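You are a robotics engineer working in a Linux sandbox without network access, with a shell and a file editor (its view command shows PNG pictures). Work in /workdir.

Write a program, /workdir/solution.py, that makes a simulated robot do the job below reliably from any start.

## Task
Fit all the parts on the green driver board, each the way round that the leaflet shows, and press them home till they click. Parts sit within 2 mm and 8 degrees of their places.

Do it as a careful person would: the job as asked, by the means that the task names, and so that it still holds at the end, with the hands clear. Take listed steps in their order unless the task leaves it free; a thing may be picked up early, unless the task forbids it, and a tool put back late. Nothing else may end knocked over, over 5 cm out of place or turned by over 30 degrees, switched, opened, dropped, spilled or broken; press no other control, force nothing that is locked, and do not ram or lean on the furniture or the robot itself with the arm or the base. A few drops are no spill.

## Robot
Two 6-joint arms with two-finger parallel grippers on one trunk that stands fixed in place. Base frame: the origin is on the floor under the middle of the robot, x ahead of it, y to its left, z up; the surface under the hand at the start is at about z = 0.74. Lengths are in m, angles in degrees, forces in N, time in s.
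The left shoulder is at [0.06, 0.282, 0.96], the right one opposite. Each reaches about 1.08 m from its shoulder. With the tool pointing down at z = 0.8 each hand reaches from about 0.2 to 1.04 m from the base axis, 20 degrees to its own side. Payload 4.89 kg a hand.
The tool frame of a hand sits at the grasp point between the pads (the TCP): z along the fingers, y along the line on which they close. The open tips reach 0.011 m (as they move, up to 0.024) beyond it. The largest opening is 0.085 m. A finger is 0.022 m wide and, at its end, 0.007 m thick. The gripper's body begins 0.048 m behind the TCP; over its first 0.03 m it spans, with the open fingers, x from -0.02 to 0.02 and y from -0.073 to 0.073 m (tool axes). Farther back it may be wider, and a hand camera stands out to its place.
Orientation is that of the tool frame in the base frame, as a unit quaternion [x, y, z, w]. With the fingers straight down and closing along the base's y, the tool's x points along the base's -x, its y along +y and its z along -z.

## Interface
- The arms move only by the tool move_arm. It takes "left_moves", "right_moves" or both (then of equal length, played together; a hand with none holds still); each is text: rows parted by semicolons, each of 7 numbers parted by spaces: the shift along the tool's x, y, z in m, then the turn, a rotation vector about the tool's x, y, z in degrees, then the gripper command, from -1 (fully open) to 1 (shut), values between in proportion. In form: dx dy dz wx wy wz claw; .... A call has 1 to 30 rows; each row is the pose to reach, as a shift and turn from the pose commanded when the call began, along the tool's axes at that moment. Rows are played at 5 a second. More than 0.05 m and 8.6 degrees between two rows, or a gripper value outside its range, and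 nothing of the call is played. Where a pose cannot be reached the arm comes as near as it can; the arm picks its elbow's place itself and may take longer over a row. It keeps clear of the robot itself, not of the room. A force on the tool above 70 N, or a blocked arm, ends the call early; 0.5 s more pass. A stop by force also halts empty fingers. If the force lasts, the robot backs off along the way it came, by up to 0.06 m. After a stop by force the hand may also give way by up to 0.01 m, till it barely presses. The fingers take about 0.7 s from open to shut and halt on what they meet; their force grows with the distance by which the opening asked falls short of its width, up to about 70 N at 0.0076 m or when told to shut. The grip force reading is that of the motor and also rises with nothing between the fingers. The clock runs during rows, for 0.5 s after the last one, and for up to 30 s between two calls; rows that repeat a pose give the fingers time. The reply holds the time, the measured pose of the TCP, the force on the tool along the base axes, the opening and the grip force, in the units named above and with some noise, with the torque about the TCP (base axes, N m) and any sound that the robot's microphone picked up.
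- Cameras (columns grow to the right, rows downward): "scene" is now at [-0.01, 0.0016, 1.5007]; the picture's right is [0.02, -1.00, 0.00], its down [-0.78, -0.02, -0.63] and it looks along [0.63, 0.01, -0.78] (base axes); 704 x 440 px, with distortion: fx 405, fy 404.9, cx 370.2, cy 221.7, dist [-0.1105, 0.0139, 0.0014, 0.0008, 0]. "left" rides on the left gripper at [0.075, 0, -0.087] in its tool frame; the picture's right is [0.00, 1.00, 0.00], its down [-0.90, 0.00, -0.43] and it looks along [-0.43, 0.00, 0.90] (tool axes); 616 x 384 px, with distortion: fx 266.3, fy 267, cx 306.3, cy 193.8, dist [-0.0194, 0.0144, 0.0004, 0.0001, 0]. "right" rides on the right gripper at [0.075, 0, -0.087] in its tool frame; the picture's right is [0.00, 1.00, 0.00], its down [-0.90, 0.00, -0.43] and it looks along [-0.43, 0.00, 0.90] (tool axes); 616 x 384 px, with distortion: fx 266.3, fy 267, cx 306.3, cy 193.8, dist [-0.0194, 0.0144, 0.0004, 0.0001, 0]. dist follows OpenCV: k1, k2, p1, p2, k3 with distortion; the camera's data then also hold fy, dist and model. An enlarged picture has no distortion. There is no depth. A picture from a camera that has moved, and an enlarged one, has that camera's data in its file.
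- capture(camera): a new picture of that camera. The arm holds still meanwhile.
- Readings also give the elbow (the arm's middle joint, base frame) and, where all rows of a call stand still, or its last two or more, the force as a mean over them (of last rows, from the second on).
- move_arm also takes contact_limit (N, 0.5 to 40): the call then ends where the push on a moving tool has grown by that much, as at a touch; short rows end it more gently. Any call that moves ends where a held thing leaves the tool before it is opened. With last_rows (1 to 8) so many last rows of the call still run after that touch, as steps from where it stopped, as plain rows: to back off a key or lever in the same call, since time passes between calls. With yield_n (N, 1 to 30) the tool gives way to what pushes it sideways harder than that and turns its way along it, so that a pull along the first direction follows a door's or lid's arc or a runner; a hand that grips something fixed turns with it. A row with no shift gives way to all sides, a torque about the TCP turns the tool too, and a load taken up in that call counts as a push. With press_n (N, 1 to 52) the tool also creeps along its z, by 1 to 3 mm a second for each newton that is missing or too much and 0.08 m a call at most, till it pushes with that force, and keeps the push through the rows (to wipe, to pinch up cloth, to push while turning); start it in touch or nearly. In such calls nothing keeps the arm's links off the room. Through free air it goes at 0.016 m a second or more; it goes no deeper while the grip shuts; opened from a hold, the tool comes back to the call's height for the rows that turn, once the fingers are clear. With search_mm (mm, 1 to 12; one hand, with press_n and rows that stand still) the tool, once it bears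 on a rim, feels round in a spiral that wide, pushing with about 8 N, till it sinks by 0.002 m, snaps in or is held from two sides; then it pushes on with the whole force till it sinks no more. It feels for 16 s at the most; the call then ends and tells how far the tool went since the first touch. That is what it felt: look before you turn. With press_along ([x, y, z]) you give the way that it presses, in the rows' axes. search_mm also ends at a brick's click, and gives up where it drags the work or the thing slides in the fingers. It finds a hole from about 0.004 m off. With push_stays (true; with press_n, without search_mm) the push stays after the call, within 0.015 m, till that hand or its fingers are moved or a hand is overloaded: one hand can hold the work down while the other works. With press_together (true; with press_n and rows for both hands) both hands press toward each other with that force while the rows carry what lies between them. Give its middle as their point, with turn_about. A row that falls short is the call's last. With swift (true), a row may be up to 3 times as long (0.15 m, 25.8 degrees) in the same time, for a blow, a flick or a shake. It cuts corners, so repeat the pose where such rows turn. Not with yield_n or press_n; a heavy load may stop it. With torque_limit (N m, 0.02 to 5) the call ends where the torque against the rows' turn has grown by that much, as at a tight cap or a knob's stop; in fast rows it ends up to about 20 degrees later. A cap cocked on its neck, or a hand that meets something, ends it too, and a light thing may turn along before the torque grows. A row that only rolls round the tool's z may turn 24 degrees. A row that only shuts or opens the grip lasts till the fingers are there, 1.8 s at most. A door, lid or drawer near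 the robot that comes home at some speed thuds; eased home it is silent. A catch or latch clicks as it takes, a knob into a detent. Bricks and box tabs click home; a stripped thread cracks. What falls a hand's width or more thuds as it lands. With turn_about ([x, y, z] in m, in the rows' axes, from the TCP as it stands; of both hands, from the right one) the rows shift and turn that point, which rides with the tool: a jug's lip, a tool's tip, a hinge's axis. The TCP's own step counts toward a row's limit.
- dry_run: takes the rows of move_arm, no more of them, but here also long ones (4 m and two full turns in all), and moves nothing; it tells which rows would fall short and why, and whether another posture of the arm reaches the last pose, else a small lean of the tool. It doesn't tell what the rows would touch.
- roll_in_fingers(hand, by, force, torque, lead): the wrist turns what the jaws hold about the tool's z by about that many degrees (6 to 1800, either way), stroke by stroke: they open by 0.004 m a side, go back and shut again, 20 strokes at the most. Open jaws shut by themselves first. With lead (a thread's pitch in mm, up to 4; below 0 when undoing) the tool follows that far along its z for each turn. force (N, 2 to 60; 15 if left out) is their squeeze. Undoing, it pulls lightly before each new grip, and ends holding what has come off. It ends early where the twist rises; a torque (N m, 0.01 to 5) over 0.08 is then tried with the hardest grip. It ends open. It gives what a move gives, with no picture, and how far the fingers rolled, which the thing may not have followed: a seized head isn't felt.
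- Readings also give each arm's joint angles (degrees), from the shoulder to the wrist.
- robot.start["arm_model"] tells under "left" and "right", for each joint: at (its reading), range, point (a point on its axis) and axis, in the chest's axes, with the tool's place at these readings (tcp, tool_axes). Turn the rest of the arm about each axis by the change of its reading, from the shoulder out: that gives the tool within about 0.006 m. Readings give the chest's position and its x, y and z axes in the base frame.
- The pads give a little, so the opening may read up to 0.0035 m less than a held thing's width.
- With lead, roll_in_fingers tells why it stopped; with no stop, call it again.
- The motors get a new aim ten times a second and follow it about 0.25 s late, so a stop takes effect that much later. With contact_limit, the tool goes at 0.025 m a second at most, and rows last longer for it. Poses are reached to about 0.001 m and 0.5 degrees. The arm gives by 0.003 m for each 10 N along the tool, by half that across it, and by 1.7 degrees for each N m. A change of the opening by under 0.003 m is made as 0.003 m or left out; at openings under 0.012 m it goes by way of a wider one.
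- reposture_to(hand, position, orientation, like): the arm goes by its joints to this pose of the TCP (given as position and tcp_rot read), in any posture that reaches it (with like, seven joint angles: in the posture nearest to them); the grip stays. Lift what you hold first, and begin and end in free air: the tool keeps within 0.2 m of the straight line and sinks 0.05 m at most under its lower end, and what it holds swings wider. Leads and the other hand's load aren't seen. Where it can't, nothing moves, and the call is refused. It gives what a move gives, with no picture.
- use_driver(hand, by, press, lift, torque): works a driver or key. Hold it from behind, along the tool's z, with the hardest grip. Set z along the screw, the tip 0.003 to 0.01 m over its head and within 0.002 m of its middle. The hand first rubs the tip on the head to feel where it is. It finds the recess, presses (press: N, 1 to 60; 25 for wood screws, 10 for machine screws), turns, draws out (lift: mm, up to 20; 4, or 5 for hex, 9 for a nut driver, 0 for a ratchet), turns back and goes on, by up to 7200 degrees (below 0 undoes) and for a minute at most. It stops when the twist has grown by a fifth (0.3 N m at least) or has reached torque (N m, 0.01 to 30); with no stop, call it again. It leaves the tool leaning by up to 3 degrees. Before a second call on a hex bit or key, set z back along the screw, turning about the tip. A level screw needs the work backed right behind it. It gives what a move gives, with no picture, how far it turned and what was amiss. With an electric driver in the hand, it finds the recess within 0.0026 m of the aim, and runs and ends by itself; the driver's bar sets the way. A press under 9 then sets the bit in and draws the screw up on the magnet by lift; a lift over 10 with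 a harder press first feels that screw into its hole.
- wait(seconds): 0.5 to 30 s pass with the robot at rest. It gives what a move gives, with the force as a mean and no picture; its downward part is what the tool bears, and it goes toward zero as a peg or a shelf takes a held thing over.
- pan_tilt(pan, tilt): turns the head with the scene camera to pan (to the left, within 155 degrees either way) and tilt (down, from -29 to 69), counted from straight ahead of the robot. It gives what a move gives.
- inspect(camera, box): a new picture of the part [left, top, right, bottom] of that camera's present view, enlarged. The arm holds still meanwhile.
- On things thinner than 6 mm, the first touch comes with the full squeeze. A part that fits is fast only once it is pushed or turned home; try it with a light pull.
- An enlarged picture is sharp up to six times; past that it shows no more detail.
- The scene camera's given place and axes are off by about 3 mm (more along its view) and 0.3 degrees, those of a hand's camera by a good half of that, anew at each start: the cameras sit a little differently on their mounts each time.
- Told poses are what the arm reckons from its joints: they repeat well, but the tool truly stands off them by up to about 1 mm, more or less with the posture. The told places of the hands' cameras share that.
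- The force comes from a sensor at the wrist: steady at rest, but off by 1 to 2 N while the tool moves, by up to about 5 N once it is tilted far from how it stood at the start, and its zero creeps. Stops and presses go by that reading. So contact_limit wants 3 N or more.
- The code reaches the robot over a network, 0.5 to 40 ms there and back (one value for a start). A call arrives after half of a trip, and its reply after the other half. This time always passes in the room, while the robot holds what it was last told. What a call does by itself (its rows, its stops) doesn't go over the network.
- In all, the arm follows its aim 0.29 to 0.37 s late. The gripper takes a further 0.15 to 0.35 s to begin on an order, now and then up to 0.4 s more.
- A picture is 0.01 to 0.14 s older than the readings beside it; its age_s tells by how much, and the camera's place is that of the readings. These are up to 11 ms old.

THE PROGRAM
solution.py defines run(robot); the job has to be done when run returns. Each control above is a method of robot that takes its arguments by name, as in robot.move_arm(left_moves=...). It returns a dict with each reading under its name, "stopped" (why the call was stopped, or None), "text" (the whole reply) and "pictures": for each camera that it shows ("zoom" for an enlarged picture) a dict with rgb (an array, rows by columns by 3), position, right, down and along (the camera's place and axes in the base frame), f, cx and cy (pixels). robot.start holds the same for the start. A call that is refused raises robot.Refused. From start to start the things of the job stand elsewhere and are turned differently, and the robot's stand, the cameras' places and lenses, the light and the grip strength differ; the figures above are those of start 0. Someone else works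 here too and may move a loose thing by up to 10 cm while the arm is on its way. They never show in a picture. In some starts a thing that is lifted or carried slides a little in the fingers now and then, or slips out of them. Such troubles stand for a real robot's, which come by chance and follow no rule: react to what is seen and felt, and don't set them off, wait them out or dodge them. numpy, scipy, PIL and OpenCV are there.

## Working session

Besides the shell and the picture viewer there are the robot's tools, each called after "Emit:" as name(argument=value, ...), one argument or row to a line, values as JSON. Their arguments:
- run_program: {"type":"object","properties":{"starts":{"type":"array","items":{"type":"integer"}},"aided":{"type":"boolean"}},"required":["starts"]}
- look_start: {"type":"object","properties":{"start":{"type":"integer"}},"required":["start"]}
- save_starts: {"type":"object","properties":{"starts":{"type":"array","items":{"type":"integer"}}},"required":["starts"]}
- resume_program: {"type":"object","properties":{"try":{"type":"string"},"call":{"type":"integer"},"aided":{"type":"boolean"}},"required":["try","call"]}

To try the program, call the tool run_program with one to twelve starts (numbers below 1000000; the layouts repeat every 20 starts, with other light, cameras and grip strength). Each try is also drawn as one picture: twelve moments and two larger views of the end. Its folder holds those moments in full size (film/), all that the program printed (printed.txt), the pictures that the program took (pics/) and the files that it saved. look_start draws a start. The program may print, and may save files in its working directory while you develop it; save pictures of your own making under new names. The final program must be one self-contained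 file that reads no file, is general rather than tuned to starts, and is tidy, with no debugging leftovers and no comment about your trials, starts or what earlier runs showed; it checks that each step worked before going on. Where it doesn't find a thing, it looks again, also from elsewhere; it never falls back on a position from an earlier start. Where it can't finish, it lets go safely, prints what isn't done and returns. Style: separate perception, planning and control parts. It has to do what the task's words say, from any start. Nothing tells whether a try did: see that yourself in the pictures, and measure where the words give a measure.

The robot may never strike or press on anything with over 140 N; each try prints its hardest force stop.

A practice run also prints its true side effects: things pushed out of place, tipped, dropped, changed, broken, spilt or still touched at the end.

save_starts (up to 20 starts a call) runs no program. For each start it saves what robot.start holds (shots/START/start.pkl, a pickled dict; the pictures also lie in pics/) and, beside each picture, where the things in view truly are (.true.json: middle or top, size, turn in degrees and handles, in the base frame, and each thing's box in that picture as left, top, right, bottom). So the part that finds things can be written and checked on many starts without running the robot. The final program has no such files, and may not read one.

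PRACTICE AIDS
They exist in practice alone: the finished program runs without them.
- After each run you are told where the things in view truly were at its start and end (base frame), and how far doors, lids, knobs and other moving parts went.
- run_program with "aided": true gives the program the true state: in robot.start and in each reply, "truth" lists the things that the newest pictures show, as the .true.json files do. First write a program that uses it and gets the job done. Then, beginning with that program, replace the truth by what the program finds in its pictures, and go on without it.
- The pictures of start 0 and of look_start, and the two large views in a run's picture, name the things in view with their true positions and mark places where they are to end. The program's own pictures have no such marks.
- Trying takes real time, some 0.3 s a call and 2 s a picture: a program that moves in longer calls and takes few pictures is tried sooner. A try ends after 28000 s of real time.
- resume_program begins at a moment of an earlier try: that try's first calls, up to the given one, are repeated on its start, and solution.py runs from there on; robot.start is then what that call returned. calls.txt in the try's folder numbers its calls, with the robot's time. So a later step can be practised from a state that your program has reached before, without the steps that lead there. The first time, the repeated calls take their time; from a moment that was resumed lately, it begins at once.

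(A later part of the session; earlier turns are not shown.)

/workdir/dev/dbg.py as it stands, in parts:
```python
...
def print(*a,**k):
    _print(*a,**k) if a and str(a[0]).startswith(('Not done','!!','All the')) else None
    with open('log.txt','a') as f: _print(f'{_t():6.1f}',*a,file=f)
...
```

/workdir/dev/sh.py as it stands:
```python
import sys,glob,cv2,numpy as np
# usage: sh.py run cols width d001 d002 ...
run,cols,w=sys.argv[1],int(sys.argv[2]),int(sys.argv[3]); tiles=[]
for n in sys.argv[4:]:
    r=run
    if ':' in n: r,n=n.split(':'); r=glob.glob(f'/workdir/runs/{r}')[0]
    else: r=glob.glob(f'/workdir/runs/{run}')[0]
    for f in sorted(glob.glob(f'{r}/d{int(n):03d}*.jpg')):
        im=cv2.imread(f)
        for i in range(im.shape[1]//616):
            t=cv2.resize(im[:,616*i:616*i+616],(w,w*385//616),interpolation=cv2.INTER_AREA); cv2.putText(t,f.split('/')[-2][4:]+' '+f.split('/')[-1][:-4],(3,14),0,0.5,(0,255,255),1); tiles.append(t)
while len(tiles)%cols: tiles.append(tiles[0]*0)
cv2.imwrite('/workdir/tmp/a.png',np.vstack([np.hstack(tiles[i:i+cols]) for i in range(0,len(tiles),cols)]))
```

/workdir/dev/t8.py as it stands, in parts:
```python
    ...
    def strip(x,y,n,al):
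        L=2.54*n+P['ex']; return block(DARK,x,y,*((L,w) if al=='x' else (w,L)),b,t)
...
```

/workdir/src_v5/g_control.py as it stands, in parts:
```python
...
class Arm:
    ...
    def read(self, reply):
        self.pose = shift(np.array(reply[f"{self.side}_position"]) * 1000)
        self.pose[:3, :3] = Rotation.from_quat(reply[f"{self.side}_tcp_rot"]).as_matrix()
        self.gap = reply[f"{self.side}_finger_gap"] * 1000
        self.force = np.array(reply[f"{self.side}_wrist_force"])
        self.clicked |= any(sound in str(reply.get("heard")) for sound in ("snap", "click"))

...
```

Emit:
run_program(
  starts=[88,93,111,80,81,82,83,84],
)

```text
start 88: the program ran to its end; ended at 1054 s after 609 calls; force stops 1, the hardest at 70 N; side effects: none; picture: runs/024_start88/film.png
truly, at the start (base frame, m): controller module middle [0.564, 0.233, 0.755], turned -115.0 degrees; red driver module middle [0.695, -0.055, 0.759], turned -90.0 degrees; red driver module middle [0.837, 0.163, 0.755], turned 161.0 degrees; red driver module middle [0.857, -0.161, 0.755], turned 118.0 degrees; display module middle [0.595, 0.397, 0.754], turned -15.0 degrees; blue relay middle [0.801, 0.278, 0.756], turned 59.0 degrees; blue relay middle [0.801, 0.391, 0.756], turned 172.0 degrees; yellow blade fuse middle [0.786, 0.334, 0.75], turned -48.0 degrees; green terminal plug middle [0.812, -0.106, 0.754], turned 96.0 degrees; green terminal plug middle [0.82, 0.084, 0.754], turned 79.0 degrees; green terminal plug middle [0.726, -0.137, 0.754], turned 161.0 degrees; orange terminal plug middle [0.834, 0.288, 0.753], turned -16.0 degrees; black knob middle [0.602, 0.032, 0.755], turned 42.0 degrees; black knob middle [0.609, -0.111, 0.755], turned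 -166.0 degrees; folded teal t-shirt middle [0.715, -0.337, 0.771], turned -89.0 degrees; folded teal t-shirt middle [0.718, -0.333, 0.75], turned -91.0 degrees
truly, at the end (base frame, m): controller module middle [0.668, 0.173, 0.777], turned -90.0 degrees; red driver module middle [0.718, 0.097, 0.781], turned -90.0 degrees; red driver module middle [0.718, 0.017, 0.781], turned -90.0 degrees; red driver module middle [0.718, 0.057, 0.781], turned -90.0 degrees; display module middle [0.668, 0.103, 0.776], turned -90.0 degrees; blue relay middle [0.758, 0.145, 0.782], turned 90.0 degrees; blue relay middle [0.718, 0.145, 0.782], turned -90.0 degrees; yellow blade fuse middle [0.718, 0.191, 0.779], turned 90.0 degrees; green terminal plug middle [0.762, 0.057, 0.779], turned -90.0 degrees; green terminal plug middle [0.762, 0.017, 0.779], turned -90.0 degrees; green terminal plug middle [0.762, 0.097, 0.779], turned -90.0 degrees; orange terminal plug middle [0.762, 0.191, 0.779], turned -90.0 degrees; black knob middle [0.668, 0.053, 0.784], turned 50.0 degrees; black knob middle [0.668, 0.015, 0.784], turned -168.0 degrees; green driver board middle [0.71, 0.105, 0.767], turned -90.0 degrees; driver board leaflet middle [0.985, 0.137, 0.873], turned -91.0 degrees
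All the parts are home.

start 93: the program ran to its end; ended at 941 s after 566 calls; force stops 1, the hardest at 70 N; side effects: none; picture: runs/024_start93/film.png
truly, at the start (base frame, m): controller module middle [0.495, 0.006, 0.753], turned -2.0 degrees; red driver module middle [0.774, -0.111, 0.755], turned 106.0 degrees; red driver module middle [0.594, -0.203, 0.755], turned -92.0 degrees; red driver module middle [0.801, -0.248, 0.755], turned 138.0 degrees; display module middle [0.498, 0.292, 0.753], turned -34.0 degrees; blue relay middle [0.773, 0.139, 0.756], turned 56.0 degrees; blue relay middle [0.742, 0.295, 0.756], turned -123.0 degrees; yellow blade fuse middle [0.721, 0.245, 0.75], turned -79.0 degrees; green terminal plug middle [0.741, -0.171, 0.754], turned 16.0 degrees; green terminal plug middle [0.799, -0.209, 0.754], turned -28.0 degrees; green terminal plug middle [0.761, -0.264, 0.754], turned -136.0 degrees; orange terminal plug middle [0.594, 0.184, 0.753], turned -49.0 degrees; black knob middle [0.546, -0.182, 0.755], turned -57.0 degrees; black knob middle [0.545, -0.276, 0.755], turned -62.0 degrees; folded teal t-shirt middle [0.666, -0.437, 0.771], turned -89.0 degrees; folded teal t-shirt middle [0.668, -0.433, 0.75], turned -91.0 degrees
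truly, at the end (base frame, m): controller module middle [0.618, 0.073, 0.777], turned -90.0 degrees; red driver module middle [0.668, -0.003, 0.781], turned -90.0 degrees; red driver module middle [0.668, -0.083, 0.781], turned -90.0 degrees; red driver module middle [0.668, -0.043, 0.781], turned -90.0 degrees; display module middle [0.618, 0.003, 0.776], turned -90.0 degrees; blue relay middle [0.708, 0.045, 0.782], turned 90.0 degrees; blue relay middle [0.668, 0.045, 0.782], turned -90.0 degrees; yellow blade fuse middle [0.668, 0.091, 0.779], turned 90.0 degrees; green terminal plug middle [0.712, -0.083, 0.78], turned -90.0 degrees; green terminal plug middle [0.712, -0.043, 0.779], turned -90.0 degrees; green terminal plug middle [0.712, -0.003, 0.779], turned -90.0 degrees; orange terminal plug middle [0.712, 0.091, 0.779], turned -90.0 degrees; black knob middle [0.618, -0.085, 0.784], turned -59.0 degrees; black knob middle [0.618, -0.047, 0.784], turned -61.0 degrees; green driver board middle [0.66, 0.005, 0.767], turned -90.0 degrees; grey work board middle [0.66, 0.005, 0.747], turned -90.0 degrees
All the parts are home.

start 111: the program ran to its end; ended at 1070 s after 629 calls; force stops 1, the hardest at 70 N; side effects: none; picture: runs/024_start111/film.png
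truly, at the start (base frame, m): controller module middle [0.595, 0.138, 0.755], turned -116.0 degrees; red driver module middle [0.647, -0.161, 0.755], turned 147.0 degrees; red driver module middle [0.835, -0.045, 0.755], turned -111.0 degrees; red driver module middle [0.859, -0.192, 0.755], turned -95.0 degrees; display module middle [0.539, 0.168, 0.749], turned 17.0 degrees; blue relay middle [0.754, 0.231, 0.756], turned -30.0 degrees; blue relay middle [0.784, 0.325, 0.756], turned -57.0 degrees; yellow blade fuse middle [0.718, 0.316, 0.75], turned -83.0 degrees; green terminal plug middle [0.839, -0.119, 0.754], turned -57.0 degrees; green terminal plug middle [0.787, -0.096, 0.754], turned 171.0 degrees; green terminal plug middle [0.761, -0.184, 0.754], turned 33.0 degrees; orange terminal plug middle [0.804, 0.272, 0.753], turned -159.0 degrees; black knob middle [0.577, 0.051, 0.755], turned 91.0 degrees; black knob middle [0.551, -0.228, 0.755], turned 13.0 degrees; teal t-shirt middle [0.705, 0.529, 0.779], its own corners (two of the hem, then the upper outer ends) [[0.7, 0.448, 0.746], [0.682, 0.524, 0.745], [0.803, 0.545, 0.745], [0.632, 0.468, 0.747]], the middle of its top edge [0.758, 0.621, 0.746], 17% lying open; white basket middle [0.715, 0.52, 0.78], turned 0.0 degrees
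truly, at the end (base frame, m): controller module middle [0.668, 0.123, 0.777], turned -90.0 degrees; red driver module middle [0.718, -0.033, 0.781], turned -90.0 degrees; red driver module middle [0.718, 0.047, 0.781], turned -90.0 degrees; red driver module middle [0.718, 0.007, 0.781], turned -90.0 degrees; display module middle [0.668, 0.053, 0.776], turned -90.0 degrees; blue relay middle [0.758, 0.095, 0.782], turned -90.0 degrees; blue relay middle [0.718, 0.095, 0.782], turned -90.0 degrees; yellow blade fuse middle [0.718, 0.141, 0.779], turned 90.0 degrees; green terminal plug middle [0.762, 0.007, 0.78], turned -90.0 degrees; green terminal plug middle [0.762, 0.047, 0.779], turned -89.0 degrees; green terminal plug middle [0.762, -0.033, 0.78], turned -90.0 degrees; orange terminal plug middle [0.762, 0.141, 0.779], turned -90.0 degrees; black knob middle [0.668, 0.003, 0.784], turned 85.0 degrees; black knob middle [0.668, -0.035, 0.784], turned 56.0 degrees; green driver board middle [0.71, 0.055, 0.767], turned -90.0 degrees; grey work board middle [0.71, 0.055, 0.747], turned -90.0 degrees
All the parts are home.

start 80: the program ran to its end; ended at 1143 s after 670 calls; force stops 0; side effects: none; picture: runs/024_start80/film.png
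truly, at the start (base frame, m): controller module middle [0.502, 0.258, 0.755], turned -17.0 degrees; red driver module middle [0.685, -0.128, 0.755], turned 110.0 degrees; red driver module middle [0.794, -0.024, 0.755], turned 119.0 degrees; red driver module middle [0.766, -0.179, 0.755], turned 72.0 degrees; display module middle [0.485, 0.167, 0.746], turned -105.0 degrees; blue relay middle [0.696, 0.217, 0.756], turned 76.0 degrees; blue relay middle [0.77, 0.28, 0.756], turned 128.0 degrees; yellow blade fuse middle [0.706, 0.36, 0.75], turned 103.0 degrees; green terminal plug middle [0.749, -0.125, 0.754], turned -36.0 degrees; green terminal plug middle [0.786, 0.034, 0.754], turned -151.0 degrees; green terminal plug middle [0.816, -0.215, 0.754], turned -129.0 degrees; orange terminal plug middle [0.626, 0.207, 0.753], turned 66.0 degrees; black knob middle [0.527, -0.044, 0.755], turned -117.0 degrees; black knob middle [0.418, -0.05, 0.747], turned 174.0 degrees; teal t-shirt middle [0.655, 0.529, 0.779], its own corners (two of the hem, then the upper outer ends) [[0.65, 0.448, 0.746], [0.632, 0.524, 0.745], [0.753, 0.545, 0.745], [0.582, 0.468, 0.747]], the middle of its top edge [0.708, 0.621, 0.746], 17% lying open; white basket middle [0.665, 0.52, 0.78], turned 0.0 degrees
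truly, at the end (base frame, m): controller module middle [0.618, 0.123, 0.778], turned -90.0 degrees; red driver module middle [0.668, -0.033, 0.781], turned -90.0 degrees; red driver module middle [0.668, 0.007, 0.781], turned -90.0 degrees; red driver module middle [0.668, 0.047, 0.781], turned -90.0 degrees; display module middle [0.618, 0.053, 0.776], turned -90.0 degrees; blue relay middle [0.708, 0.095, 0.782], turned 90.0 degrees; blue relay middle [0.668, 0.095, 0.782], turned 90.0 degrees; yellow blade fuse middle [0.668, 0.141, 0.779], turned 90.0 degrees; green terminal plug middle [0.712, 0.047, 0.779], turned -90.0 degrees; green terminal plug middle [0.712, -0.033, 0.78], turned -90.0 degrees; green terminal plug middle [0.712, 0.007, 0.779], turned -90.0 degrees; orange terminal plug middle [0.712, 0.141, 0.779], turned -90.0 degrees; black knob middle [0.618, -0.035, 0.784], turned -113.0 degrees; black knob middle [0.618, 0.003, 0.784], turned 172.0 degrees; green driver board middle [0.66, 0.055, 0.767], turned -90.0 degrees; grey work board middle [0.66, 0.055, 0.747], turned -90.0 degrees
All the parts are home.

start 81: the program ran to its end; ended at 1024 s after 597 calls; force stops 1, the hardest at 70 N; side effects: none; picture: runs/024_start81/film.png
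truly, at the start (base frame, m): controller module middle [0.472, 0.087, 0.746], turned -111.0 degrees; red driver module middle [0.737, -0.08, 0.755], turned -48.0 degrees; red driver module middle [0.781, -0.05, 0.755], turned -94.0 degrees; red driver module middle [0.656, -0.166, 0.755], turned 85.0 degrees; display module middle [0.419, 0.133, 0.746], turned 97.0 degrees; blue relay middle [0.774, 0.231, 0.756], turned 178.0 degrees; blue relay middle [0.733, 0.329, 0.756], turned 115.0 degrees; yellow blade fuse middle [0.786, 0.369, 0.75], turned -21.0 degrees; green terminal plug middle [0.661, -0.098, 0.754], turned 143.0 degrees; green terminal plug middle [0.764, 0.006, 0.754], turned -122.0 degrees; green terminal plug middle [0.788, -0.128, 0.754], turned -143.0 degrees; orange terminal plug middle [0.789, 0.295, 0.753], turned 40.0 degrees; black knob middle [0.503, -0.06, 0.755], turned 69.0 degrees; black knob middle [0.49, 0.026, 0.747], turned 21.0 degrees; green driver board middle [0.66, 0.105, 0.767], turned -90.0 degrees; grey work board middle [0.66, 0.105, 0.747], turned -90.0 degrees
truly, at the end (base frame, m): controller module middle [0.618, 0.173, 0.778], turned -90.0 degrees; red driver module middle [0.668, 0.057, 0.781], turned -90.0 degrees; red driver module middle [0.668, 0.097, 0.781], turned -90.0 degrees; red driver module middle [0.668, 0.017, 0.781], turned -90.0 degrees; display module middle [0.618, 0.103, 0.776], turned -90.0 degrees; blue relay middle [0.668, 0.145, 0.782], turned -90.0 degrees; blue relay middle [0.708, 0.145, 0.782], turned 90.0 degrees; yellow blade fuse middle [0.668, 0.191, 0.779], turned 90.0 degrees; green terminal plug middle [0.712, 0.097, 0.78], turned -90.0 degrees; green terminal plug middle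 [0.712, 0.057, 0.78], turned -90.0 degrees; green terminal plug middle [0.712, 0.017, 0.78], turned -90.0 degrees; orange terminal plug middle [0.712, 0.191, 0.779], turned -91.0 degrees; black knob middle [0.618, 0.053, 0.784], turned 64.0 degrees; black knob middle [0.618, 0.015, 0.784], turned 57.0 degrees; green driver board middle [0.66, 0.105, 0.767], turned -90.0 degrees; grey work board middle [0.66, 0.105, 0.747], turned -90.0 degrees
All the parts are home.

start 82: the program ran to its end; ended at 1058 s after 600 calls; force stops 1, the hardest at 70 N; side effects: none; picture: runs/024_start82/film.png
truly, at the start (base frame, m): controller module middle [0.593, 0.151, 0.755], turned -85.0 degrees; red driver module middle [0.653, -0.154, 0.755], turned -21.0 degrees; red driver module middle [0.845, -0.089, 0.755], turned 6.0 degrees; red driver module middle [0.742, -0.2, 0.755], turned 47.0 degrees; display module middle [0.578, 0.343, 0.754], turned -109.0 degrees; blue relay middle [0.729, 0.231, 0.756], turned 24.0 degrees; blue relay middle [0.829, 0.324, 0.756], turned -147.0 degrees; yellow blade fuse middle [0.846, 0.278, 0.75], turned -12.0 degrees; green terminal plug middle [0.727, -0.146, 0.754], turned 66.0 degrees; green terminal plug middle [0.825, -0.034, 0.754], turned -149.0 degrees; green terminal plug middle [0.839, -0.221, 0.754], turned -124.0 degrees; orange terminal plug middle [0.828, 0.048, 0.753], turned -68.0 degrees; black knob middle [0.59, -0.022, 0.755], turned -115.0 degrees; black knob middle [0.507, 0.016, 0.747], turned -164.0 degrees; folded teal t-shirt middle [0.715, -0.387, 0.771], turned -89.0 degrees; folded teal t-shirt middle [0.718, -0.383, 0.75], turned -91.0 degrees
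truly, at the end (base frame, m): controller module middle [0.668, 0.123, 0.777], turned -90.0 degrees; red driver module middle [0.718, 0.047, 0.781], turned -90.0 degrees; red driver module middle [0.718, -0.033, 0.781], turned -90.0 degrees; red driver module middle [0.718, 0.007, 0.781], turned -90.0 degrees; display module middle [0.668, 0.053, 0.776], turned -90.0 degrees; blue relay middle [0.758, 0.095, 0.782], turned 90.0 degrees; blue relay middle [0.718, 0.095, 0.782], turned -90.0 degrees; yellow blade fuse middle [0.718, 0.141, 0.779], turned 90.0 degrees; green terminal plug middle [0.762, 0.047, 0.78], turned -90.0 degrees; green terminal plug middle [0.762, 0.007, 0.779], turned -90.0 degrees; green terminal plug middle [0.762, -0.033, 0.78], turned -90.0 degrees; orange terminal plug middle [0.762, 0.141, 0.779], turned -90.0 degrees; black knob middle [0.668, -0.035, 0.784], turned -158.0 degrees; black knob middle [0.668, 0.003, 0.784], turned -165.0 degrees; green driver board middle [0.71, 0.055, 0.767], turned -90.0 degrees; grey work board middle [0.71, 0.055, 0.747], turned -90.0 degrees
All the parts are home.

start 83: the program ran to its end; ended at 1056 s after 597 calls; force stops 0; side effects: none; picture: runs/024_start83/film.png
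truly, at the start (base frame, m): controller module middle [0.521, 0.087, 0.755], turned 15.0 degrees; red driver module middle [0.79, 0.05, 0.755], turned -166.0 degrees; red driver module middle [0.776, 0.111, 0.755], turned 60.0 degrees; red driver module middle [0.769, -0.171, 0.755], turned 121.0 degrees; display module middle [0.45, 0.213, 0.746], turned 169.0 degrees; blue relay middle [0.744, 0.263, 0.756], turned 97.0 degrees; blue relay middle [0.791, 0.326, 0.756], turned 53.0 degrees; yellow blade fuse middle [0.718, 0.338, 0.75], turned 76.0 degrees; green terminal plug middle [0.697, 0.271, 0.754], turned 45.0 degrees; green terminal plug middle [0.689, -0.063, 0.754], turned -18.0 degrees; green terminal plug middle [0.604, -0.16, 0.754], turned -122.0 degrees; orange terminal plug middle [0.777, 0.145, 0.753], turned -145.0 degrees; black knob middle [0.522, -0.063, 0.755], turned -172.0 degrees; black knob middle [0.393, 0.023, 0.747], turned -2.0 degrees; folded teal t-shirt middle [0.665, -0.337, 0.771], turned -89.0 degrees; folded teal t-shirt middle [0.668, -0.333, 0.75], turned -91.0 degrees
truly, at the end (base frame, m): controller module middle [0.618, 0.173, 0.777], turned -90.0 degrees; red driver module middle [0.668, 0.097, 0.781], turned -90.0 degrees; red driver module middle [0.668, 0.017, 0.781], turned -90.0 degrees; red driver module middle [0.668, 0.057, 0.781], turned -90.0 degrees; display module middle [0.618, 0.103, 0.776], turned -90.0 degrees; blue relay middle [0.708, 0.145, 0.782], turned 90.0 degrees; blue relay middle [0.669, 0.145, 0.782], turned 90.0 degrees; yellow blade fuse middle [0.668, 0.191, 0.779], turned 90.0 degrees; green terminal plug middle [0.712, 0.097, 0.779], turned -90.0 degrees; green terminal plug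 middle [0.712, 0.017, 0.78], turned -90.0 degrees; green terminal plug middle [0.712, 0.057, 0.779], turned -90.0 degrees; orange terminal plug middle [0.712, 0.191, 0.779], turned -90.0 degrees; black knob middle [0.618, 0.053, 0.784], turned -168.0 degrees; black knob middle [0.618, 0.015, 0.784], turned -6.0 degrees; green driver board middle [0.66, 0.105, 0.767], turned -90.0 degrees; grey work board middle [0.66, 0.105, 0.747], turned -90.0 degrees
All the parts are home.

start 84: the program ran to its end; ended at 1262 s after 684 calls; force stops 1, the hardest at 70 N; side effects: none; picture: runs/024_start84/film.png
truly, at the start (base frame, m): controller module middle [0.576, 0.179, 0.746], turned -76.0 degrees; red driver module middle [0.873, -0.064, 0.755], turned 15.0 degrees; red driver module middle [0.895, -0.12, 0.755], turned 25.0 degrees; red driver module middle [0.749, -0.287, 0.755], turned -114.0 degrees; display module middle [0.543, 0.12, 0.746], turned -15.0 degrees; blue relay middle [0.809, 0.152, 0.756], turned 136.0 degrees; blue relay middle [0.828, 0.233, 0.756], turned -118.0 degrees; yellow blade fuse middle [0.714, 0.27, 0.75], turned -80.0 degrees; green terminal plug middle [0.863, -0.199, 0.754], turned -171.0 degrees; green terminal plug middle [0.862, 0.101, 0.754], turned 151.0 degrees; green terminal plug middle [0.779, -0.22, 0.754], turned -45.0 degrees; orange terminal plug middle [0.867, 0.058, 0.753], turned -83.0 degrees; black knob middle [0.654, 0.022, 0.755], turned -71.0 degrees; black knob middle [0.648, -0.264, 0.755], turned 6.0 degrees; teal t-shirt middle [0.755, 0.479, 0.779], its own corners (two of the hem, then the upper outer ends) [[0.75, 0.398, 0.746], [0.732, 0.474, 0.745], [0.853, 0.495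, 0.745], [0.682, 0.418, 0.747]], the middle of its top edge [0.808, 0.571, 0.746], 17% lying open; white basket middle [0.765, 0.47, 0.78], turned 0.0 degrees
truly, at the end (base frame, m): controller module middle [0.718, 0.073, 0.778], turned -90.0 degrees; red driver module middle [0.768, -0.083, 0.781], turned -90.0 degrees; red driver module middle [0.768, -0.043, 0.781], turned -90.0 degrees; red driver module middle [0.768, -0.003, 0.781], turned -90.0 degrees; display module middle [0.718, 0.003, 0.776], turned -90.0 degrees; blue relay middle [0.808, 0.045, 0.782], turned 90.0 degrees; blue relay middle [0.768, 0.045, 0.782], turned 90.0 degrees; yellow blade fuse middle [0.768, 0.091, 0.779], turned 90.0 degrees; green terminal plug middle [0.812, -0.083, 0.779], turned -90.0 degrees; green terminal plug middle [0.812, -0.043, 0.779], turned -90.0 degrees; green terminal plug middle [0.812, -0.003, 0.779], turned -90.0 degrees; orange terminal plug middle [0.812, 0.091, 0.779], turned -90.0 degrees; black knob middle [0.718, -0.047, 0.784], turned -78.0 degrees; black knob middle [0.718, -0.085, 0.784], turned 54.0 degrees; green driver board middle [0.76, 0.005, 0.767], turned -90.0 degrees; driver board leaflet middle [1.036, -0.034, 0.873], turned -91.0 degrees
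All the parts are home.
```

```bash
cd /workdir; python dev/ins.py 24; cp -r src src_v6
```

```text
024_start111 cont@111:(sv) S!24 | driv@193: t S!31 | driv@290: L t S!33 | driv@359: t S!30 | disp@419: S~1.1!15(phT) | rela@489: t S!37 | rela@584: t t S!43 | fuse@651: t S!26 | gree@750: L t S!21 | gree@805: t S!31(70N)~0.2 | gree@901: t t S!16 | oran@997: t t S!21 | knob@1026: S!22 | knob@1062: S!17 
024_start80 cont@103:(sv) S!25 | driv@270: t(slip)(sv)(put) S~-3.8~6.6(phF)(sv) S!24 | driv@350: t S!32 | driv@424: t S!30 | disp@468: S!21 | rela@595: t(moved)(sv) t S!41 | rela@683: t t S!34 | fuse@802: L(push) L(push) t S~-3.7!55(phT) | gree@877: t S!10 | gree@941: t S!12 | gree@1005: t S!11 | oran@1075: t S!12 | knob@1107: S!15 | knob@1136: S!17 
024_start81 cont@172:(sv) t t S!21 | driv@244: t S!21 | driv@344: t t S!31 | driv@410: t S!31 | disp@464: S!13 | rela@526: t S!44 | rela@616: t t S!45 | fuse@681: t S!29 | gree@745: t S!31(70N)~-0.3 | gree@816: t S!20 | gree@870: t S!11 | oran@946: t S!10 | knob@982: S!23 | knob@1017: S!15 
024_start82 cont@110:(sv) S!20 | driv@197: t S!30 | driv@301: t t S!31 | driv@412: t t S!32 | disp@463: S!29(70N)~1.5~3.8 | rela@534: t S!50 | rela@630: t t S!45 | fuse@702: t S!22 | gree@773: t S!10 | gree@836: t S!23 | gree@900: t S!12 | oran@970: t S!18 | knob@1010: S!24 | knob@1053: S!18 
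024_start83 cont@111:(sv) S!24 | driv@186: t S!21 | driv@252: t S!31 | driv@367: t t S!32 | disp@432: S~1.7!16(phT) | rela@522: t S!45 | rela@603: t S!32 | fuse@669: t S!16 | gree@736: t S!23 | gree@803: t S!30 | gree@864: t S!29 | oran@953: t t S!13 | knob@999: S!23 | knob@1049: S!25 
024_start84 cont@194:(sv) t t S!15 | driv@312: t t S!21 | driv@462: t t S(slip)(TRAVELFAIL)(sv) S!30 | driv@566: t t S!22 | disp@621: S!18 | rela@707: t S!48 | rela@852: t t S(slip)(TRAVELFAIL)(sv) S!44 | fuse@909: S!36 | gree@966: t S!10 | gree@1053: t S!9 | gree@1116: t S!29(70N)~-0.2 | oran@1174: t S!20 | knob@1212: S!13 | knob@1256: S!17 
024_start88 cont@104:(sv) S!21 | driv@152: S!30 | driv@228: t S!32 | driv@301: t S!33 | disp@349: S!29(70N)~1.5~3.7 | rela@425: t S!43 | rela@551: L t t S!50 | fuse@599: S!38 | gree@658: t S!11 | gree@760: t t S!20 | gree@874: t t S!10 | oran@979: t(moved)(sv) t t S!12 | knob@1013: S!17 | knob@1047: S!8 
024_start93 cont@126:(sv) S!32 | driv@189: t S!32 | driv@275: t S!14 | driv@351: t S!15 | disp@398: S!40 | rela@463: t S!51 | rela@567: t t S!33 | fuse@635: t S!27 | gree@696: t S!22 | gree@743: t S!24(70N)~-0.2 | gree@805: t S!10 | oran@866: t S!11 | knob@906: S!16 | knob@934: S!19 
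```

View /workdir/runs/024_start84/film.png

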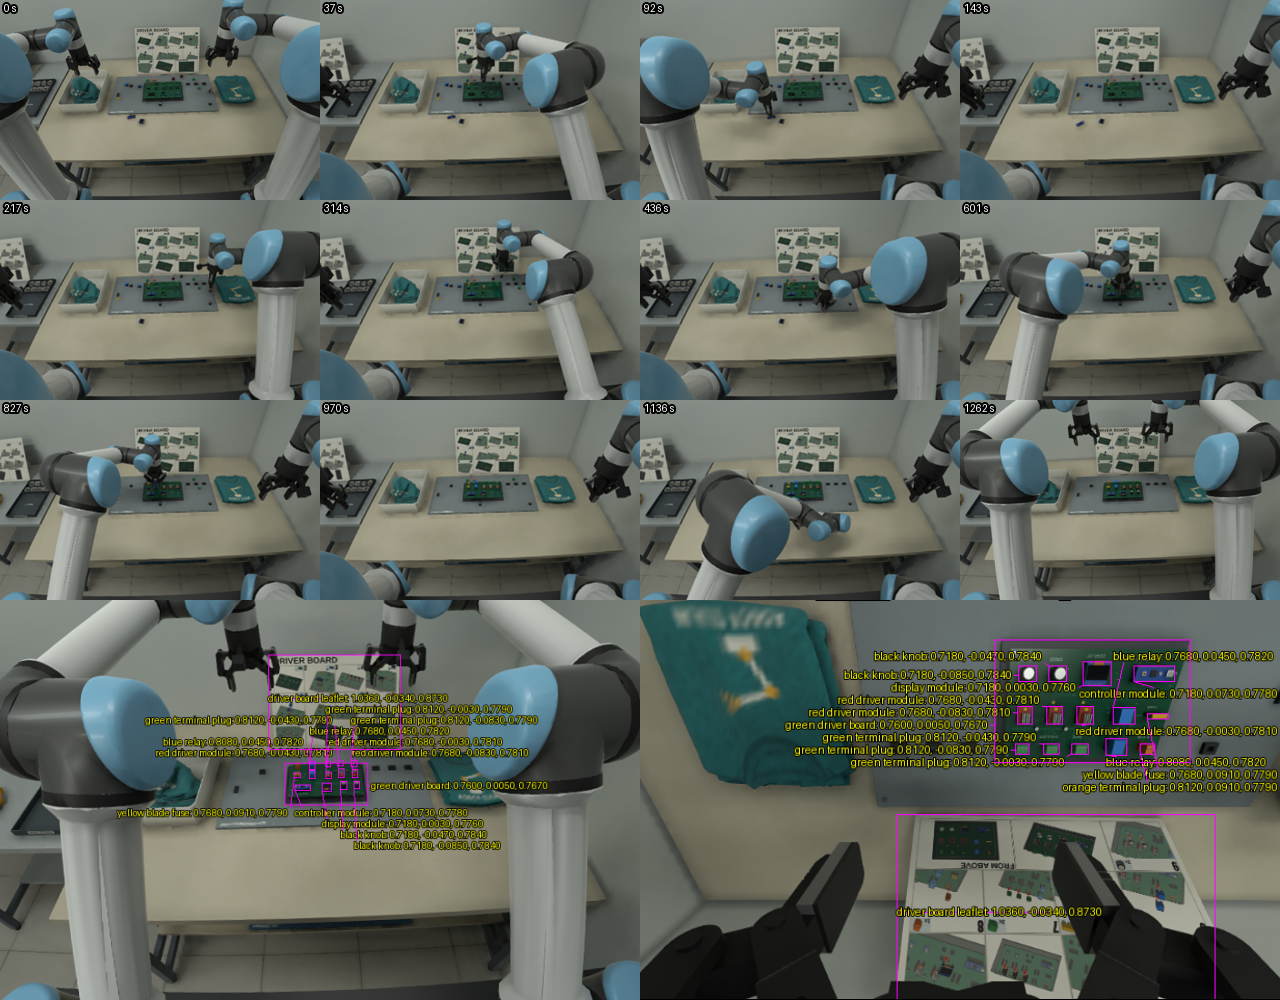

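```bash
cd /workdir; python dev/lg.py 24_80 103 272; echo; python dev/lg.py 24_80 683 803
```

```text
 |press_home True clicked before
103 == FIT controller CONTROLLER True call 68 MB 223
113 rec driver q 0.77 at [234.9,107.1,15.8] off [1.5,-0.2,-1.8] up [0.96,0,-0.27] d011 1.6
113 PLAN driver BASE (right,table,w,20.6,,31,63,cam,-0.5,up,[0.21,0,0.98],to,[445,-157,741],c4.4) 0.7 |cf ([-0.3,-0.34,0],[0,0,-0.2]),0.84) d012 |lower [0.05,0.25,0.52] [0.1,0.2,1.6] touch |op 0 20.8 |STOP right the held thing left the tool; the commanded pose is now the measured one |lower [0.3,0.2,14.48] [1.8,0.5,-2.2] touch |op 18.0 17.7
149 things 13 O-151,-35 R217,-218 D107,-241 R189,27 B-159,34 B-112,-176 G182,87 D102,-136 Y-303,46 B-219,110 R84,135 G269,150 G24,123 d013
155 strays [] d014 |PUT DOWN
166 rec driver q 0.61 at [214.7,-217.6,10.7] off [-0.1,2.1,1.7] up [0,0,1] d015 1.6
166 PLAN driver BASE (right,seat,w,8.8,,0,0,cam,0,up,[0,0,1],to,[668,47,771],c0.48) 0.1 |cf ([-0.23,0.03,0],[0,0,0]),0.71) d016 |lower [0.21,-0.38,0.51] [0.4,-0.2,0.3] |op 0 8.8 |ih ([0.8,0,3.17],[0,14.1,0]) 0.4 d017 |board ([0.55,0.18,0],[0,0,-0.2]) 0.71 d018 |lower [0.33,-0.44,1.54] [0.3,-0.4,3.9] |b [0.3,-0.4,1.5] [2,-1,8] |b [1.2,-0.1,0.3] [2,-1,16] |b [1.4,0,0] [0,-2,25] |b [1.3,0,0] [0,-1,33] |b [1.3,-0.2,-2.8] [-1,-2,38] |b [1.2,-0.1,-3.7] [1,-2,42] |b [1.1,-0.1,-3.7] [4,1,21] |b [1.1,-0.1,-3.7] [3,2,11] |b [1.2,-0.1,-3.8] [1,1,10] |op 14.8 14.8 |lower [-0.13,0.33,6.65] [0.7,0,0.4] touch |b [-0.2,0.2,6.6] [0,0,6] |b [-0.2,0.2,6.4] [-2,-2,14] |b [-0.3,0.1,6.1] [-1,0,23] |b [-0.5,0,6.1] [-3,-2,31] |b [-0.6,0,6.1] [-3,-3,38] |b [-0.6,0,6.1] [-5,-4,44] |b [-0.7,-0.1,6.1] [-3,-2,50] |b [-0.7,-0.1,6] [-1,-2,53] |b [-0.7,-0.1,6.2] [7,5,23] |b [-0.8,-0.2,6.6] [6,4,11] |b [-1,-0.3,6.6] [5,2,8] |press_home False
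228 things 12 O-151,-35 D108,-241 R188,27 B-160,34 B-111,-176 G182,87 D102,-136 Y-303,45 B-220,110 R84,135 G268,150 G23,124 d019
233 strays [(8,9,25)] d020
238 rec driver q 0.68 at [7.9,9,43.1] off [-0.3,0.4,7.1] up [-0.02,-0.3,0.96] d021 1.8
238 PLAN driver BASE (left,seat,w,8.8,,17,0,cam,0.3,up,[0,0,1],to,[668,47,771],c0.28) 0.1 |cf ([-0.15,0.27,0],[0,0,0.5]),0.62) d022 |lower [-0.23,-0.69,-0.57] [0.1,0.8,0.7] |op 0 8.8 |ih ([-0.02,0,0],[0,0,0]) 0.51 d023 |board ([-0.18,0.39,0],[0,0,0.2]) 0.8 d024 |lower [0.35,-0.07,4.3] [0.5,1.1,1.1] touch |b [0.4,-0.2,4.3] [-1,3,6] |b [0.3,-0.2,3.8] [-1,2,14] |b [-0.1,-0.5,3.7] [-3,2,24] |heard snap |b [-0.1,-0.2,-1.7] [-2,4,22] |b [-0.1,-0.1,-1.7] [2,-1,11] |b [-0.1,-0.1,-1.7] [3,1,5] |b [-0.1,-0.1,-1.6] [3,1,3] |op 14.8 14.8 |lower [0.15,-0.27,3.25] [0.3,0.4,2.6] touch |press_home True clicked before
270 == FIT driver BASE True call 175 MB 233

 |press_home True clicked before
683 == FIT relay RELAYS,near True call 396 MB 248
690 rec fuse q 0.89 at [-304.8,45.1,10.1] off [-1.3,2.8,-6.9] up [-0.01,1,0.05] d062 1.0
690 PLAN fuse FUSE (left,table,w,0,LOOSE,15,15,cam,-0.3,up,[-0.01,1,0.05],to,[696,318,749],c0.54) 1.2 |lower [0.02,0.13,-0.17] [-0.2,0.6,1.2] |PUSH
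711 rec fuse q 0.95 at [-268.4,44,10.7] off [-1.4,3,0.3] up [0,-1,0.04] d063 0.9
711 PLAN fuse FUSE (left,table,w,0,LOOSE,0,0,cam,0,up,[0,-1,0.04],to,[660,304,749],c0.44) 0.7 |lower [-0.23,-0.12,0.35] [0,0.7,1.9] |PUSH
729 rec fuse q 0.95 at [-252.1,19.3,10.4] off [10.2,3.8,-0.2] up [0,1,0.04] d064 0.8
729 PLAN fuse FUSE (left,table,w,18.5,,3,2,cam,0,up,[0,1,0.05],to,[436,265,741],c0.92) 0.9 |cf ([0.1,0.07,0],[0,0,0.2]),0.95) d065 |lower [0.69,0.63,0.57] [-1,1.3,1] touch |op 0 18.7 |ih ([0.26,0,0],[0,0,0]) 0.73 d066 |lower [0.22,-0.05,4.73] [-0.7,0.9,2] touch |op 24.7 24.7
751 rec fuse q 0.92 at [-209.4,-214.4,2.5] off [0.2,0,0] up [-0.01,1,0.01] d067 0.7
751 PLAN fuse FUSE (left,seat,w,18.5,,59,30,cam,0.9,up,[0,0,1],to,[668,141,771],c3.63) 0.1 |cf ([0.11,0.27,0],[0,0,0.3]),0.86) d068 |lower [0.05,-0.09,1.1] [-1.1,1.7,2.5] touch |op 0 18.7 |ih ([-0.03,0,0],[0,0,0]) 0.5 d069 |board ([1.27,-0.23,0],[0,0,0]) 0.46 d070 |lower [0.19,0.33,6.03] [-0.9,0.4,2.8] touch |b [0.2,0.2,5.9] [-2,1,9] |b [0.7,0.1,5.9] [-5,1,15] |b [0.7,-0.1,5.7] [-9,3,25] |b [0.5,-0.1,5.5] [-7,4,31] |b [1.3,-0.1,4.6] [-7,2,37] |b [1.6,-0.2,2.9] [-5,2,38] |b [2.7,-0.3,-2.2] [-2,2,38] |b [2.7,-0.2,-2.5] [-6,3,46] |b [0.7,0.2,-3.9] [3,-2,21] |b [0.8,0.2,-3.8] [5,-1,13] |b [0.9,0.1,-3.7] [3,-1,10] |op 24.5 23.9 |lower [0.35,-1.23,9.15] [0.1,0.2,2.5] touch |b [0.6,-0.8,8.9] [0,-1,7] |b [1,-2.2,7.6] [0,-2,15] |b [2.2,-3.2,6.2] [0,-3,21] |b [3.1,-3.3,6] [3,-3,33] |b [3.2,-3.4,5.8] [-3,1,40] |b [3.2,-3.4,5.6] [-2,2,48] |b [3.1,-3.3,5.6] [-3,0,53] |b [3.1,-3.3,5.6] [-4,0,55] |heard snap |b [-1.5,-3.1,3.5] [-2,-2,20] |b [-1.8,-3.1,3.5] [-1,-1,10] |b [-1.8,-3,3.6] [0,-2,6] |press_home True
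802 == FIT fuse FUSE True call 467 MB 254
```

```bash
cd /workdir; python dev/lg.py 24_93 398 464; python dev/lg.py 24_88 520 552;  python dev/lg.py 24_82 500 535; python dev/lg.py 24_84 370 440 b
```

```text
 |press_home True clicked before
398 == FIT display DISPLAY True call 241 MB 256
403 rec relay q 0.77 at [-134.2,113.5,16.3] off [6.8,1.9,-1] up [-1,0.02,-0.01] d038 4.2
403 PLAN relay RELAYS,far (left,table,w,19,,30,60,cam,-0.5,up,[0,0,1],to,[445,76,740],c1.88) 1.4 |cf ([0.15,0.29,0],[0,0,-0.1]),0.86) d039 |lower [-0.52,0.2,0.99] [-0.8,-0.7,1.6] touch |op 0 18.9 |ih ([-0.03,0,0],[0,0,0]) 0.6 d040 |lower [0.24,-0.13,3.66] [0.6,-0.1,0.5] touch |op 24.9 24.3
426 PLAN relay RELAYS,far (left,seat,w,15.6,,0,0,cam,0,up,[0,0,1],to,[708,45,772],c0.44) 0.2 |cf ([0.18,0.04,0],[0,0,-0.5]),0.9) d041 |lower [0.3,-0.04,0.78] [-0.2,0.5,0.6] |op 0 15.7 |ih ([-0.03,0,0.31],[0,-1.9,0]) 0.5 d042 |board ([0.54,0.14,0],[0,0,-0.2]) 0.82 d043 |lower [0.39,0.16,5.8] [0.4,-0.1,0.5] touch |b [0.4,0.1,5.7] [-1,1,5] |b [0.4,0.1,5] [0,2,13] |b [0.5,0,4.6] [-3,2,22] |b [0.3,0.1,4.6] [-4,1,32] |b [0.2,-0.1,4.5] [-5,2,38] |b [0,0,4.5] [-4,2,45] |b [-0.3,-0.1,4.1] [-4,3,51] |heard snap |b [-0.4,0.2,-0.9] [-1,2,41] |b [-0.4,0.2,-0.9] [5,-4,18] |b [-0.4,0.2,-0.9] [5,-2,9] |b [-0.4,0.2,-0.9] [6,-3,4] |op 21.7 21.9 |lower [0.09,-0.04,3.45] [0.3,0.1,1.4] touch |press_home True clicked before
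463 == FIT relay RELAYS,far True call 281 MB 256
 |lower [-0.34,0.42,0.13] [-0.1,0.3,0.8] |op 0 15.7 |ih ([0.16,0,0],[0,0,0]) 0.42 d049 |board ([-0.23,-0.12,0],[0,0,0]) 0.73 d050 |lower [-0.11,0.15,6.3] [0.4,0.9,0.2] touch |b [-0.1,0.2,6.3] [-1,1,5] |b [0.4,0.2,5.4] [-3,2,13] |b [0.1,0.3,4.6] [-2,0,22] |b [0.1,0.3,4.6] [-5,1,31] |b [-0.2,0.3,4.5] [-5,2,39] |b [-0.3,0.3,4.5] [-5,3,45] |b [-0.4,0.1,4.4] [-6,2,50] |heard snap |b [-0.4,0.1,-0.5] [0,1,43] |b [-0.4,0.1,-0.5] [7,-1,16] |b [-0.4,0.2,-0.4] [7,-2,8] |b [-0.3,0.1,-0.5] [4,0,5] |op 21.7 22.1 |lower [-0.15,-0.05,3.6] [-0.2,0.6,0.9] touch |press_home True clicked before
551 == FIT relay RELAYS,near True call 324 MB 254
 |lower [-0.12,-0.02,0.33] [0,0.5,0.8] |op 0 15.7 |ih ([-0.15,0,0.33],[0,-1.4,0]) 0.51 d046 |board ([0.47,-0.28,0],[0,0,0]) 0.81 d047 |lower [0.03,-0.17,5.37] [0.9,-0.8,0.4] touch |b [0,-0.1,5.4] [0,-2,6] |b [0.1,-0.2,4.9] [-2,1,13] |b [0.1,0.1,4.8] [-3,0,21] |b [0,0.1,4.7] [-7,2,33] |b [-0.2,0.1,4.7] [-6,2,38] |b [-0.4,0.1,4.6] [-4,0,43] |b [-0.9,0,4.5] [-4,1,50] |heard snap |b [-0.8,0.1,-1.4] [-1,-1,41] |b [-0.8,0.2,-1.4] [9,-3,17] |b [-0.7,0.2,-1.4] [6,-4,8] |b [-0.6,0.1,-1.3] [4,-2,6] |op 21.7 21.1 |lower [-0.47,-0.37,3.7] [-0.2,-0.2,0.7] touch |press_home True clicked before
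534 == FIT relay RELAYS,far True call 298 MB 258
 |op 26.8 26.8
384 rec driver q 0.61 at [141,-216.7,9.9] off [0.2,0.1,-1.1] up [0.01,-0.01,1] d033 2.1
384 PLAN driver SHOULDER (right,seat,w,8.8,,0,0,cam,0,up,[0,0,1],to,[768,-43,772],c0.47) 0.1 |cf ([-0.32,0,0],[0,0,-0.2]),0.71) d034 |lower [-0.2,0.14,-0.14] [0.3,0.5,-0.2] |op 0 8.9 |STOP right the held thing left the tool; the commanded pose is now the measured one |travel failed right [770,-43,837] ([-90.18,-37.37,-5.71],[-0.2,0.1,-23.3]) [17.8,39.1,0,84.3,123.3,90.1,41.1]
408 things 12 d035
413 strays [] d036
425 rec driver q 0.65 at [112.1,-147.1,18.4] off [4.8,1.6,1.4] up [0.01,0,1] d037 2.0
425 PLAN driver SHOULDER (right,seat,w,8.8,,0,0,cam,0,up,[0,0,1],to,[768,-43,772],c0.37) 0.1 |cf ([-0.17,-0.12,0],[0,0,-0.1]),0.74) d038 |lower [0.01,0.15,-0.44] [0.8,0.4,0] |op 0 8.9
```

```bash
cd /workdir; for r in 15 16 18 19 20 23 24; do python dev/ins.py $r | grep -o "rela@[0-9]*:[^|]*" | sed 's/rela@[0-9]*://; s/ [tL]//g' | tr '\n' ' '; echo; done; python dev/sh.py 024_start80 2 600 16 17
```

```text
 S~4.2(spiral)!30   S!52   S~4.9(spiral)!27  (slip)(TRAVELFAIL)(sv) S!39   S!24   S!47   S!30   S!39   S~-1.6~6.8(sv)(phF) S!37   S!45   S~1.9!13(phT)   S!38  
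 S!44   S!50   S!34   S!38   S~3.0!24(phT)   S!40   S!47   S!38   S!43   S!43   S!27   S!33   S!44   S!32   S!51   S!29   S!43   S!32  
 S!45   S!39   S!42   S!45   S!36   S(slip)(TRAVELFAIL)(sv) S!45   S!49   S!39   S!31   S!46   S!45   S!38  
 S!46   S!46   S!38   S!46   S!43   S!18   S!45   S!48   S!18   S!20   S!19   S!44   S!46   S!46   S!43   S!39  
 S!20   S!34   S!43   S!30   S!43   S!38   S!45   S!31   S~4.4(spiral)!46   S!45   S!19   S!51   S!26   S!30   S!39   S!30  
 S!37   S!43  (moved)(sv) S!41   S!34   S!44   S!45   S!50   S!45   S!45   S!32   S!48   S(slip)(TRAVELFAIL)(sv) S!44   S!43   S!50   S!51   S!33  Traceback (most recent call last):
  File "/workdir/dev/ins.py", line 5, in <module>
    for l in open(d+'/log.txt'):
             ~~~~^^^^^^^^^^^^^^
FileNotFoundError: [Errno 2] No such file or directory: '/workdir/runs/015_start0/log.txt'
```

View /workdir/tmp/a.png

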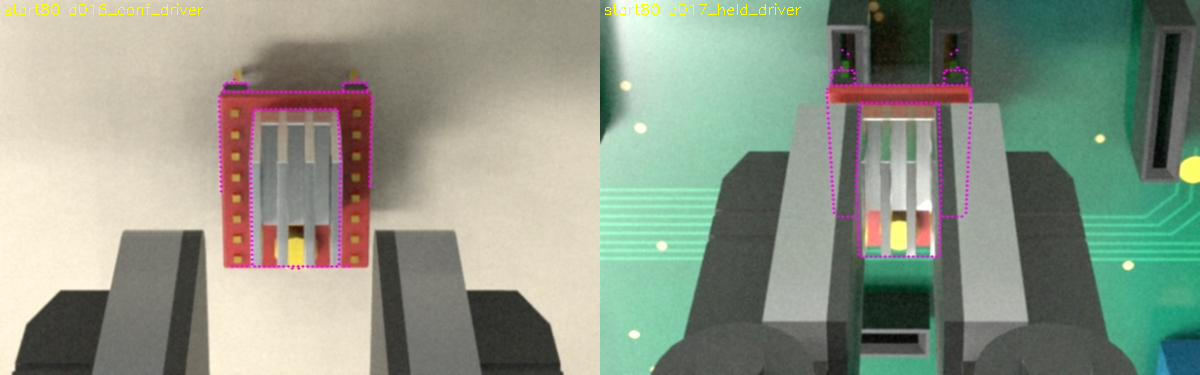

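```bash
cd /workdir; grep -n "def find_in_hand" -A32 src/e_scene.py; python - <<'E'
import glob,re,collections
import numpy as np
for d in sorted(glob.glob('/workdir/runs/0[12][0-9]_start*')):
    if int(d.split('/')[-1][:3])<16: continue
    try: L=open(d+'/log.txt').read().split('\n')
    except: continue
    for i,l in enumerate(L):
        if 'PLAN' in l: plan=l.split()[2]+(' S' if "'seat'" in l else ' t')
        if 'in hand' in l:
            v=[np.array([float(x) for x in g.split(',')]) for g in re.findall(r'\[([-\d., e]+)\]',l)]
            if np.linalg.norm(v[1])>5 or np.linalg.norm(v[0])>1.8:
                nxt=[]
                for m in L[i+1:i+40]:
                    if 'PLAN' in m or '== FIT' in m or 'recognise' in m: break
                    if 'snap' in m: nxt.append('snap')
                    if 'press_home' in m: nxt.append(m.split('press_home')[1].strip()[:12])
                    if 'in hand' in m: nxt.append('again')
                print(d.split('/')[-1].replace('_start','/'),plan,v[0].round(1),v[1].round(0),l.split()[-2:],nxt)
E
```

```text
269:def find_in_hand(kind, held, tool, view):
270-    """A held part's pose in the tool's frame and the quality of the fit.
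271-
272-    The pads fix three of its freedoms; that it has slid in the other three is believed only if it fits better.
273-    """
274-    def fit(start, slack, doubt):
275-        pose = fit_pose(kind.shape, tool @ start, [view], WIDE_FIT, slack, tool)
276-        quality = rate_pose(kind.shape, pose, [view])[1]
277-        return quality - doubt, inverse(tool) @ pose, quality
278-
279-    free = (2, 0.05, 1, 0.1, 6, 0.2)
280-    fits = [fit(held, (2, 0.05, 0.05, 0.1, 0.2, 0.2), 0), fit(held, free, 0.05)]
281-    if max(quality for *_, quality in fits) < 0.4:
282-        middle = apply(held, kind.shape.middle)
283-        fits += [fit(shift(x, 0, z) @ about(middle, turn(Y, angle)) @ held, free, 0.1)
284-                 for x, z in ((-3, 0), (3, 0), (0, 3)) for angle in (-15, 0, 15)]
285-    return max(fits, key=lambda fit: fit[0])[1:]
016/26 driver t [2. 0. 0.] [0. 0. 0.] ['0.41', 'd014'] []
016/31 relay S [-1.8 -0.   2.1] [-0.  2.  0.] ['0.5', 'd046'] ['snap']
016/34 relay S [-0.8 -0.   3. ] [ 0. 15. -0.] ['0.49', 'd053'] []
019/70 relay t [ 1.9 -0.   0.6] [ 0.  0. -0.] ['0.74', 'd056'] []
020/64 green t [0.8 0.  0.6] [-0.  7.  0.] ['0.69', 'd088'] []
023/68 knob S [ 0.3 -0.   0.1] [-0. -5. -0.] ['0.67', 'd102'] []
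024/80 driver S [0.8 0.  3.2] [-0. 14. -0.] ['0.4', 'd017'] ['False']
```

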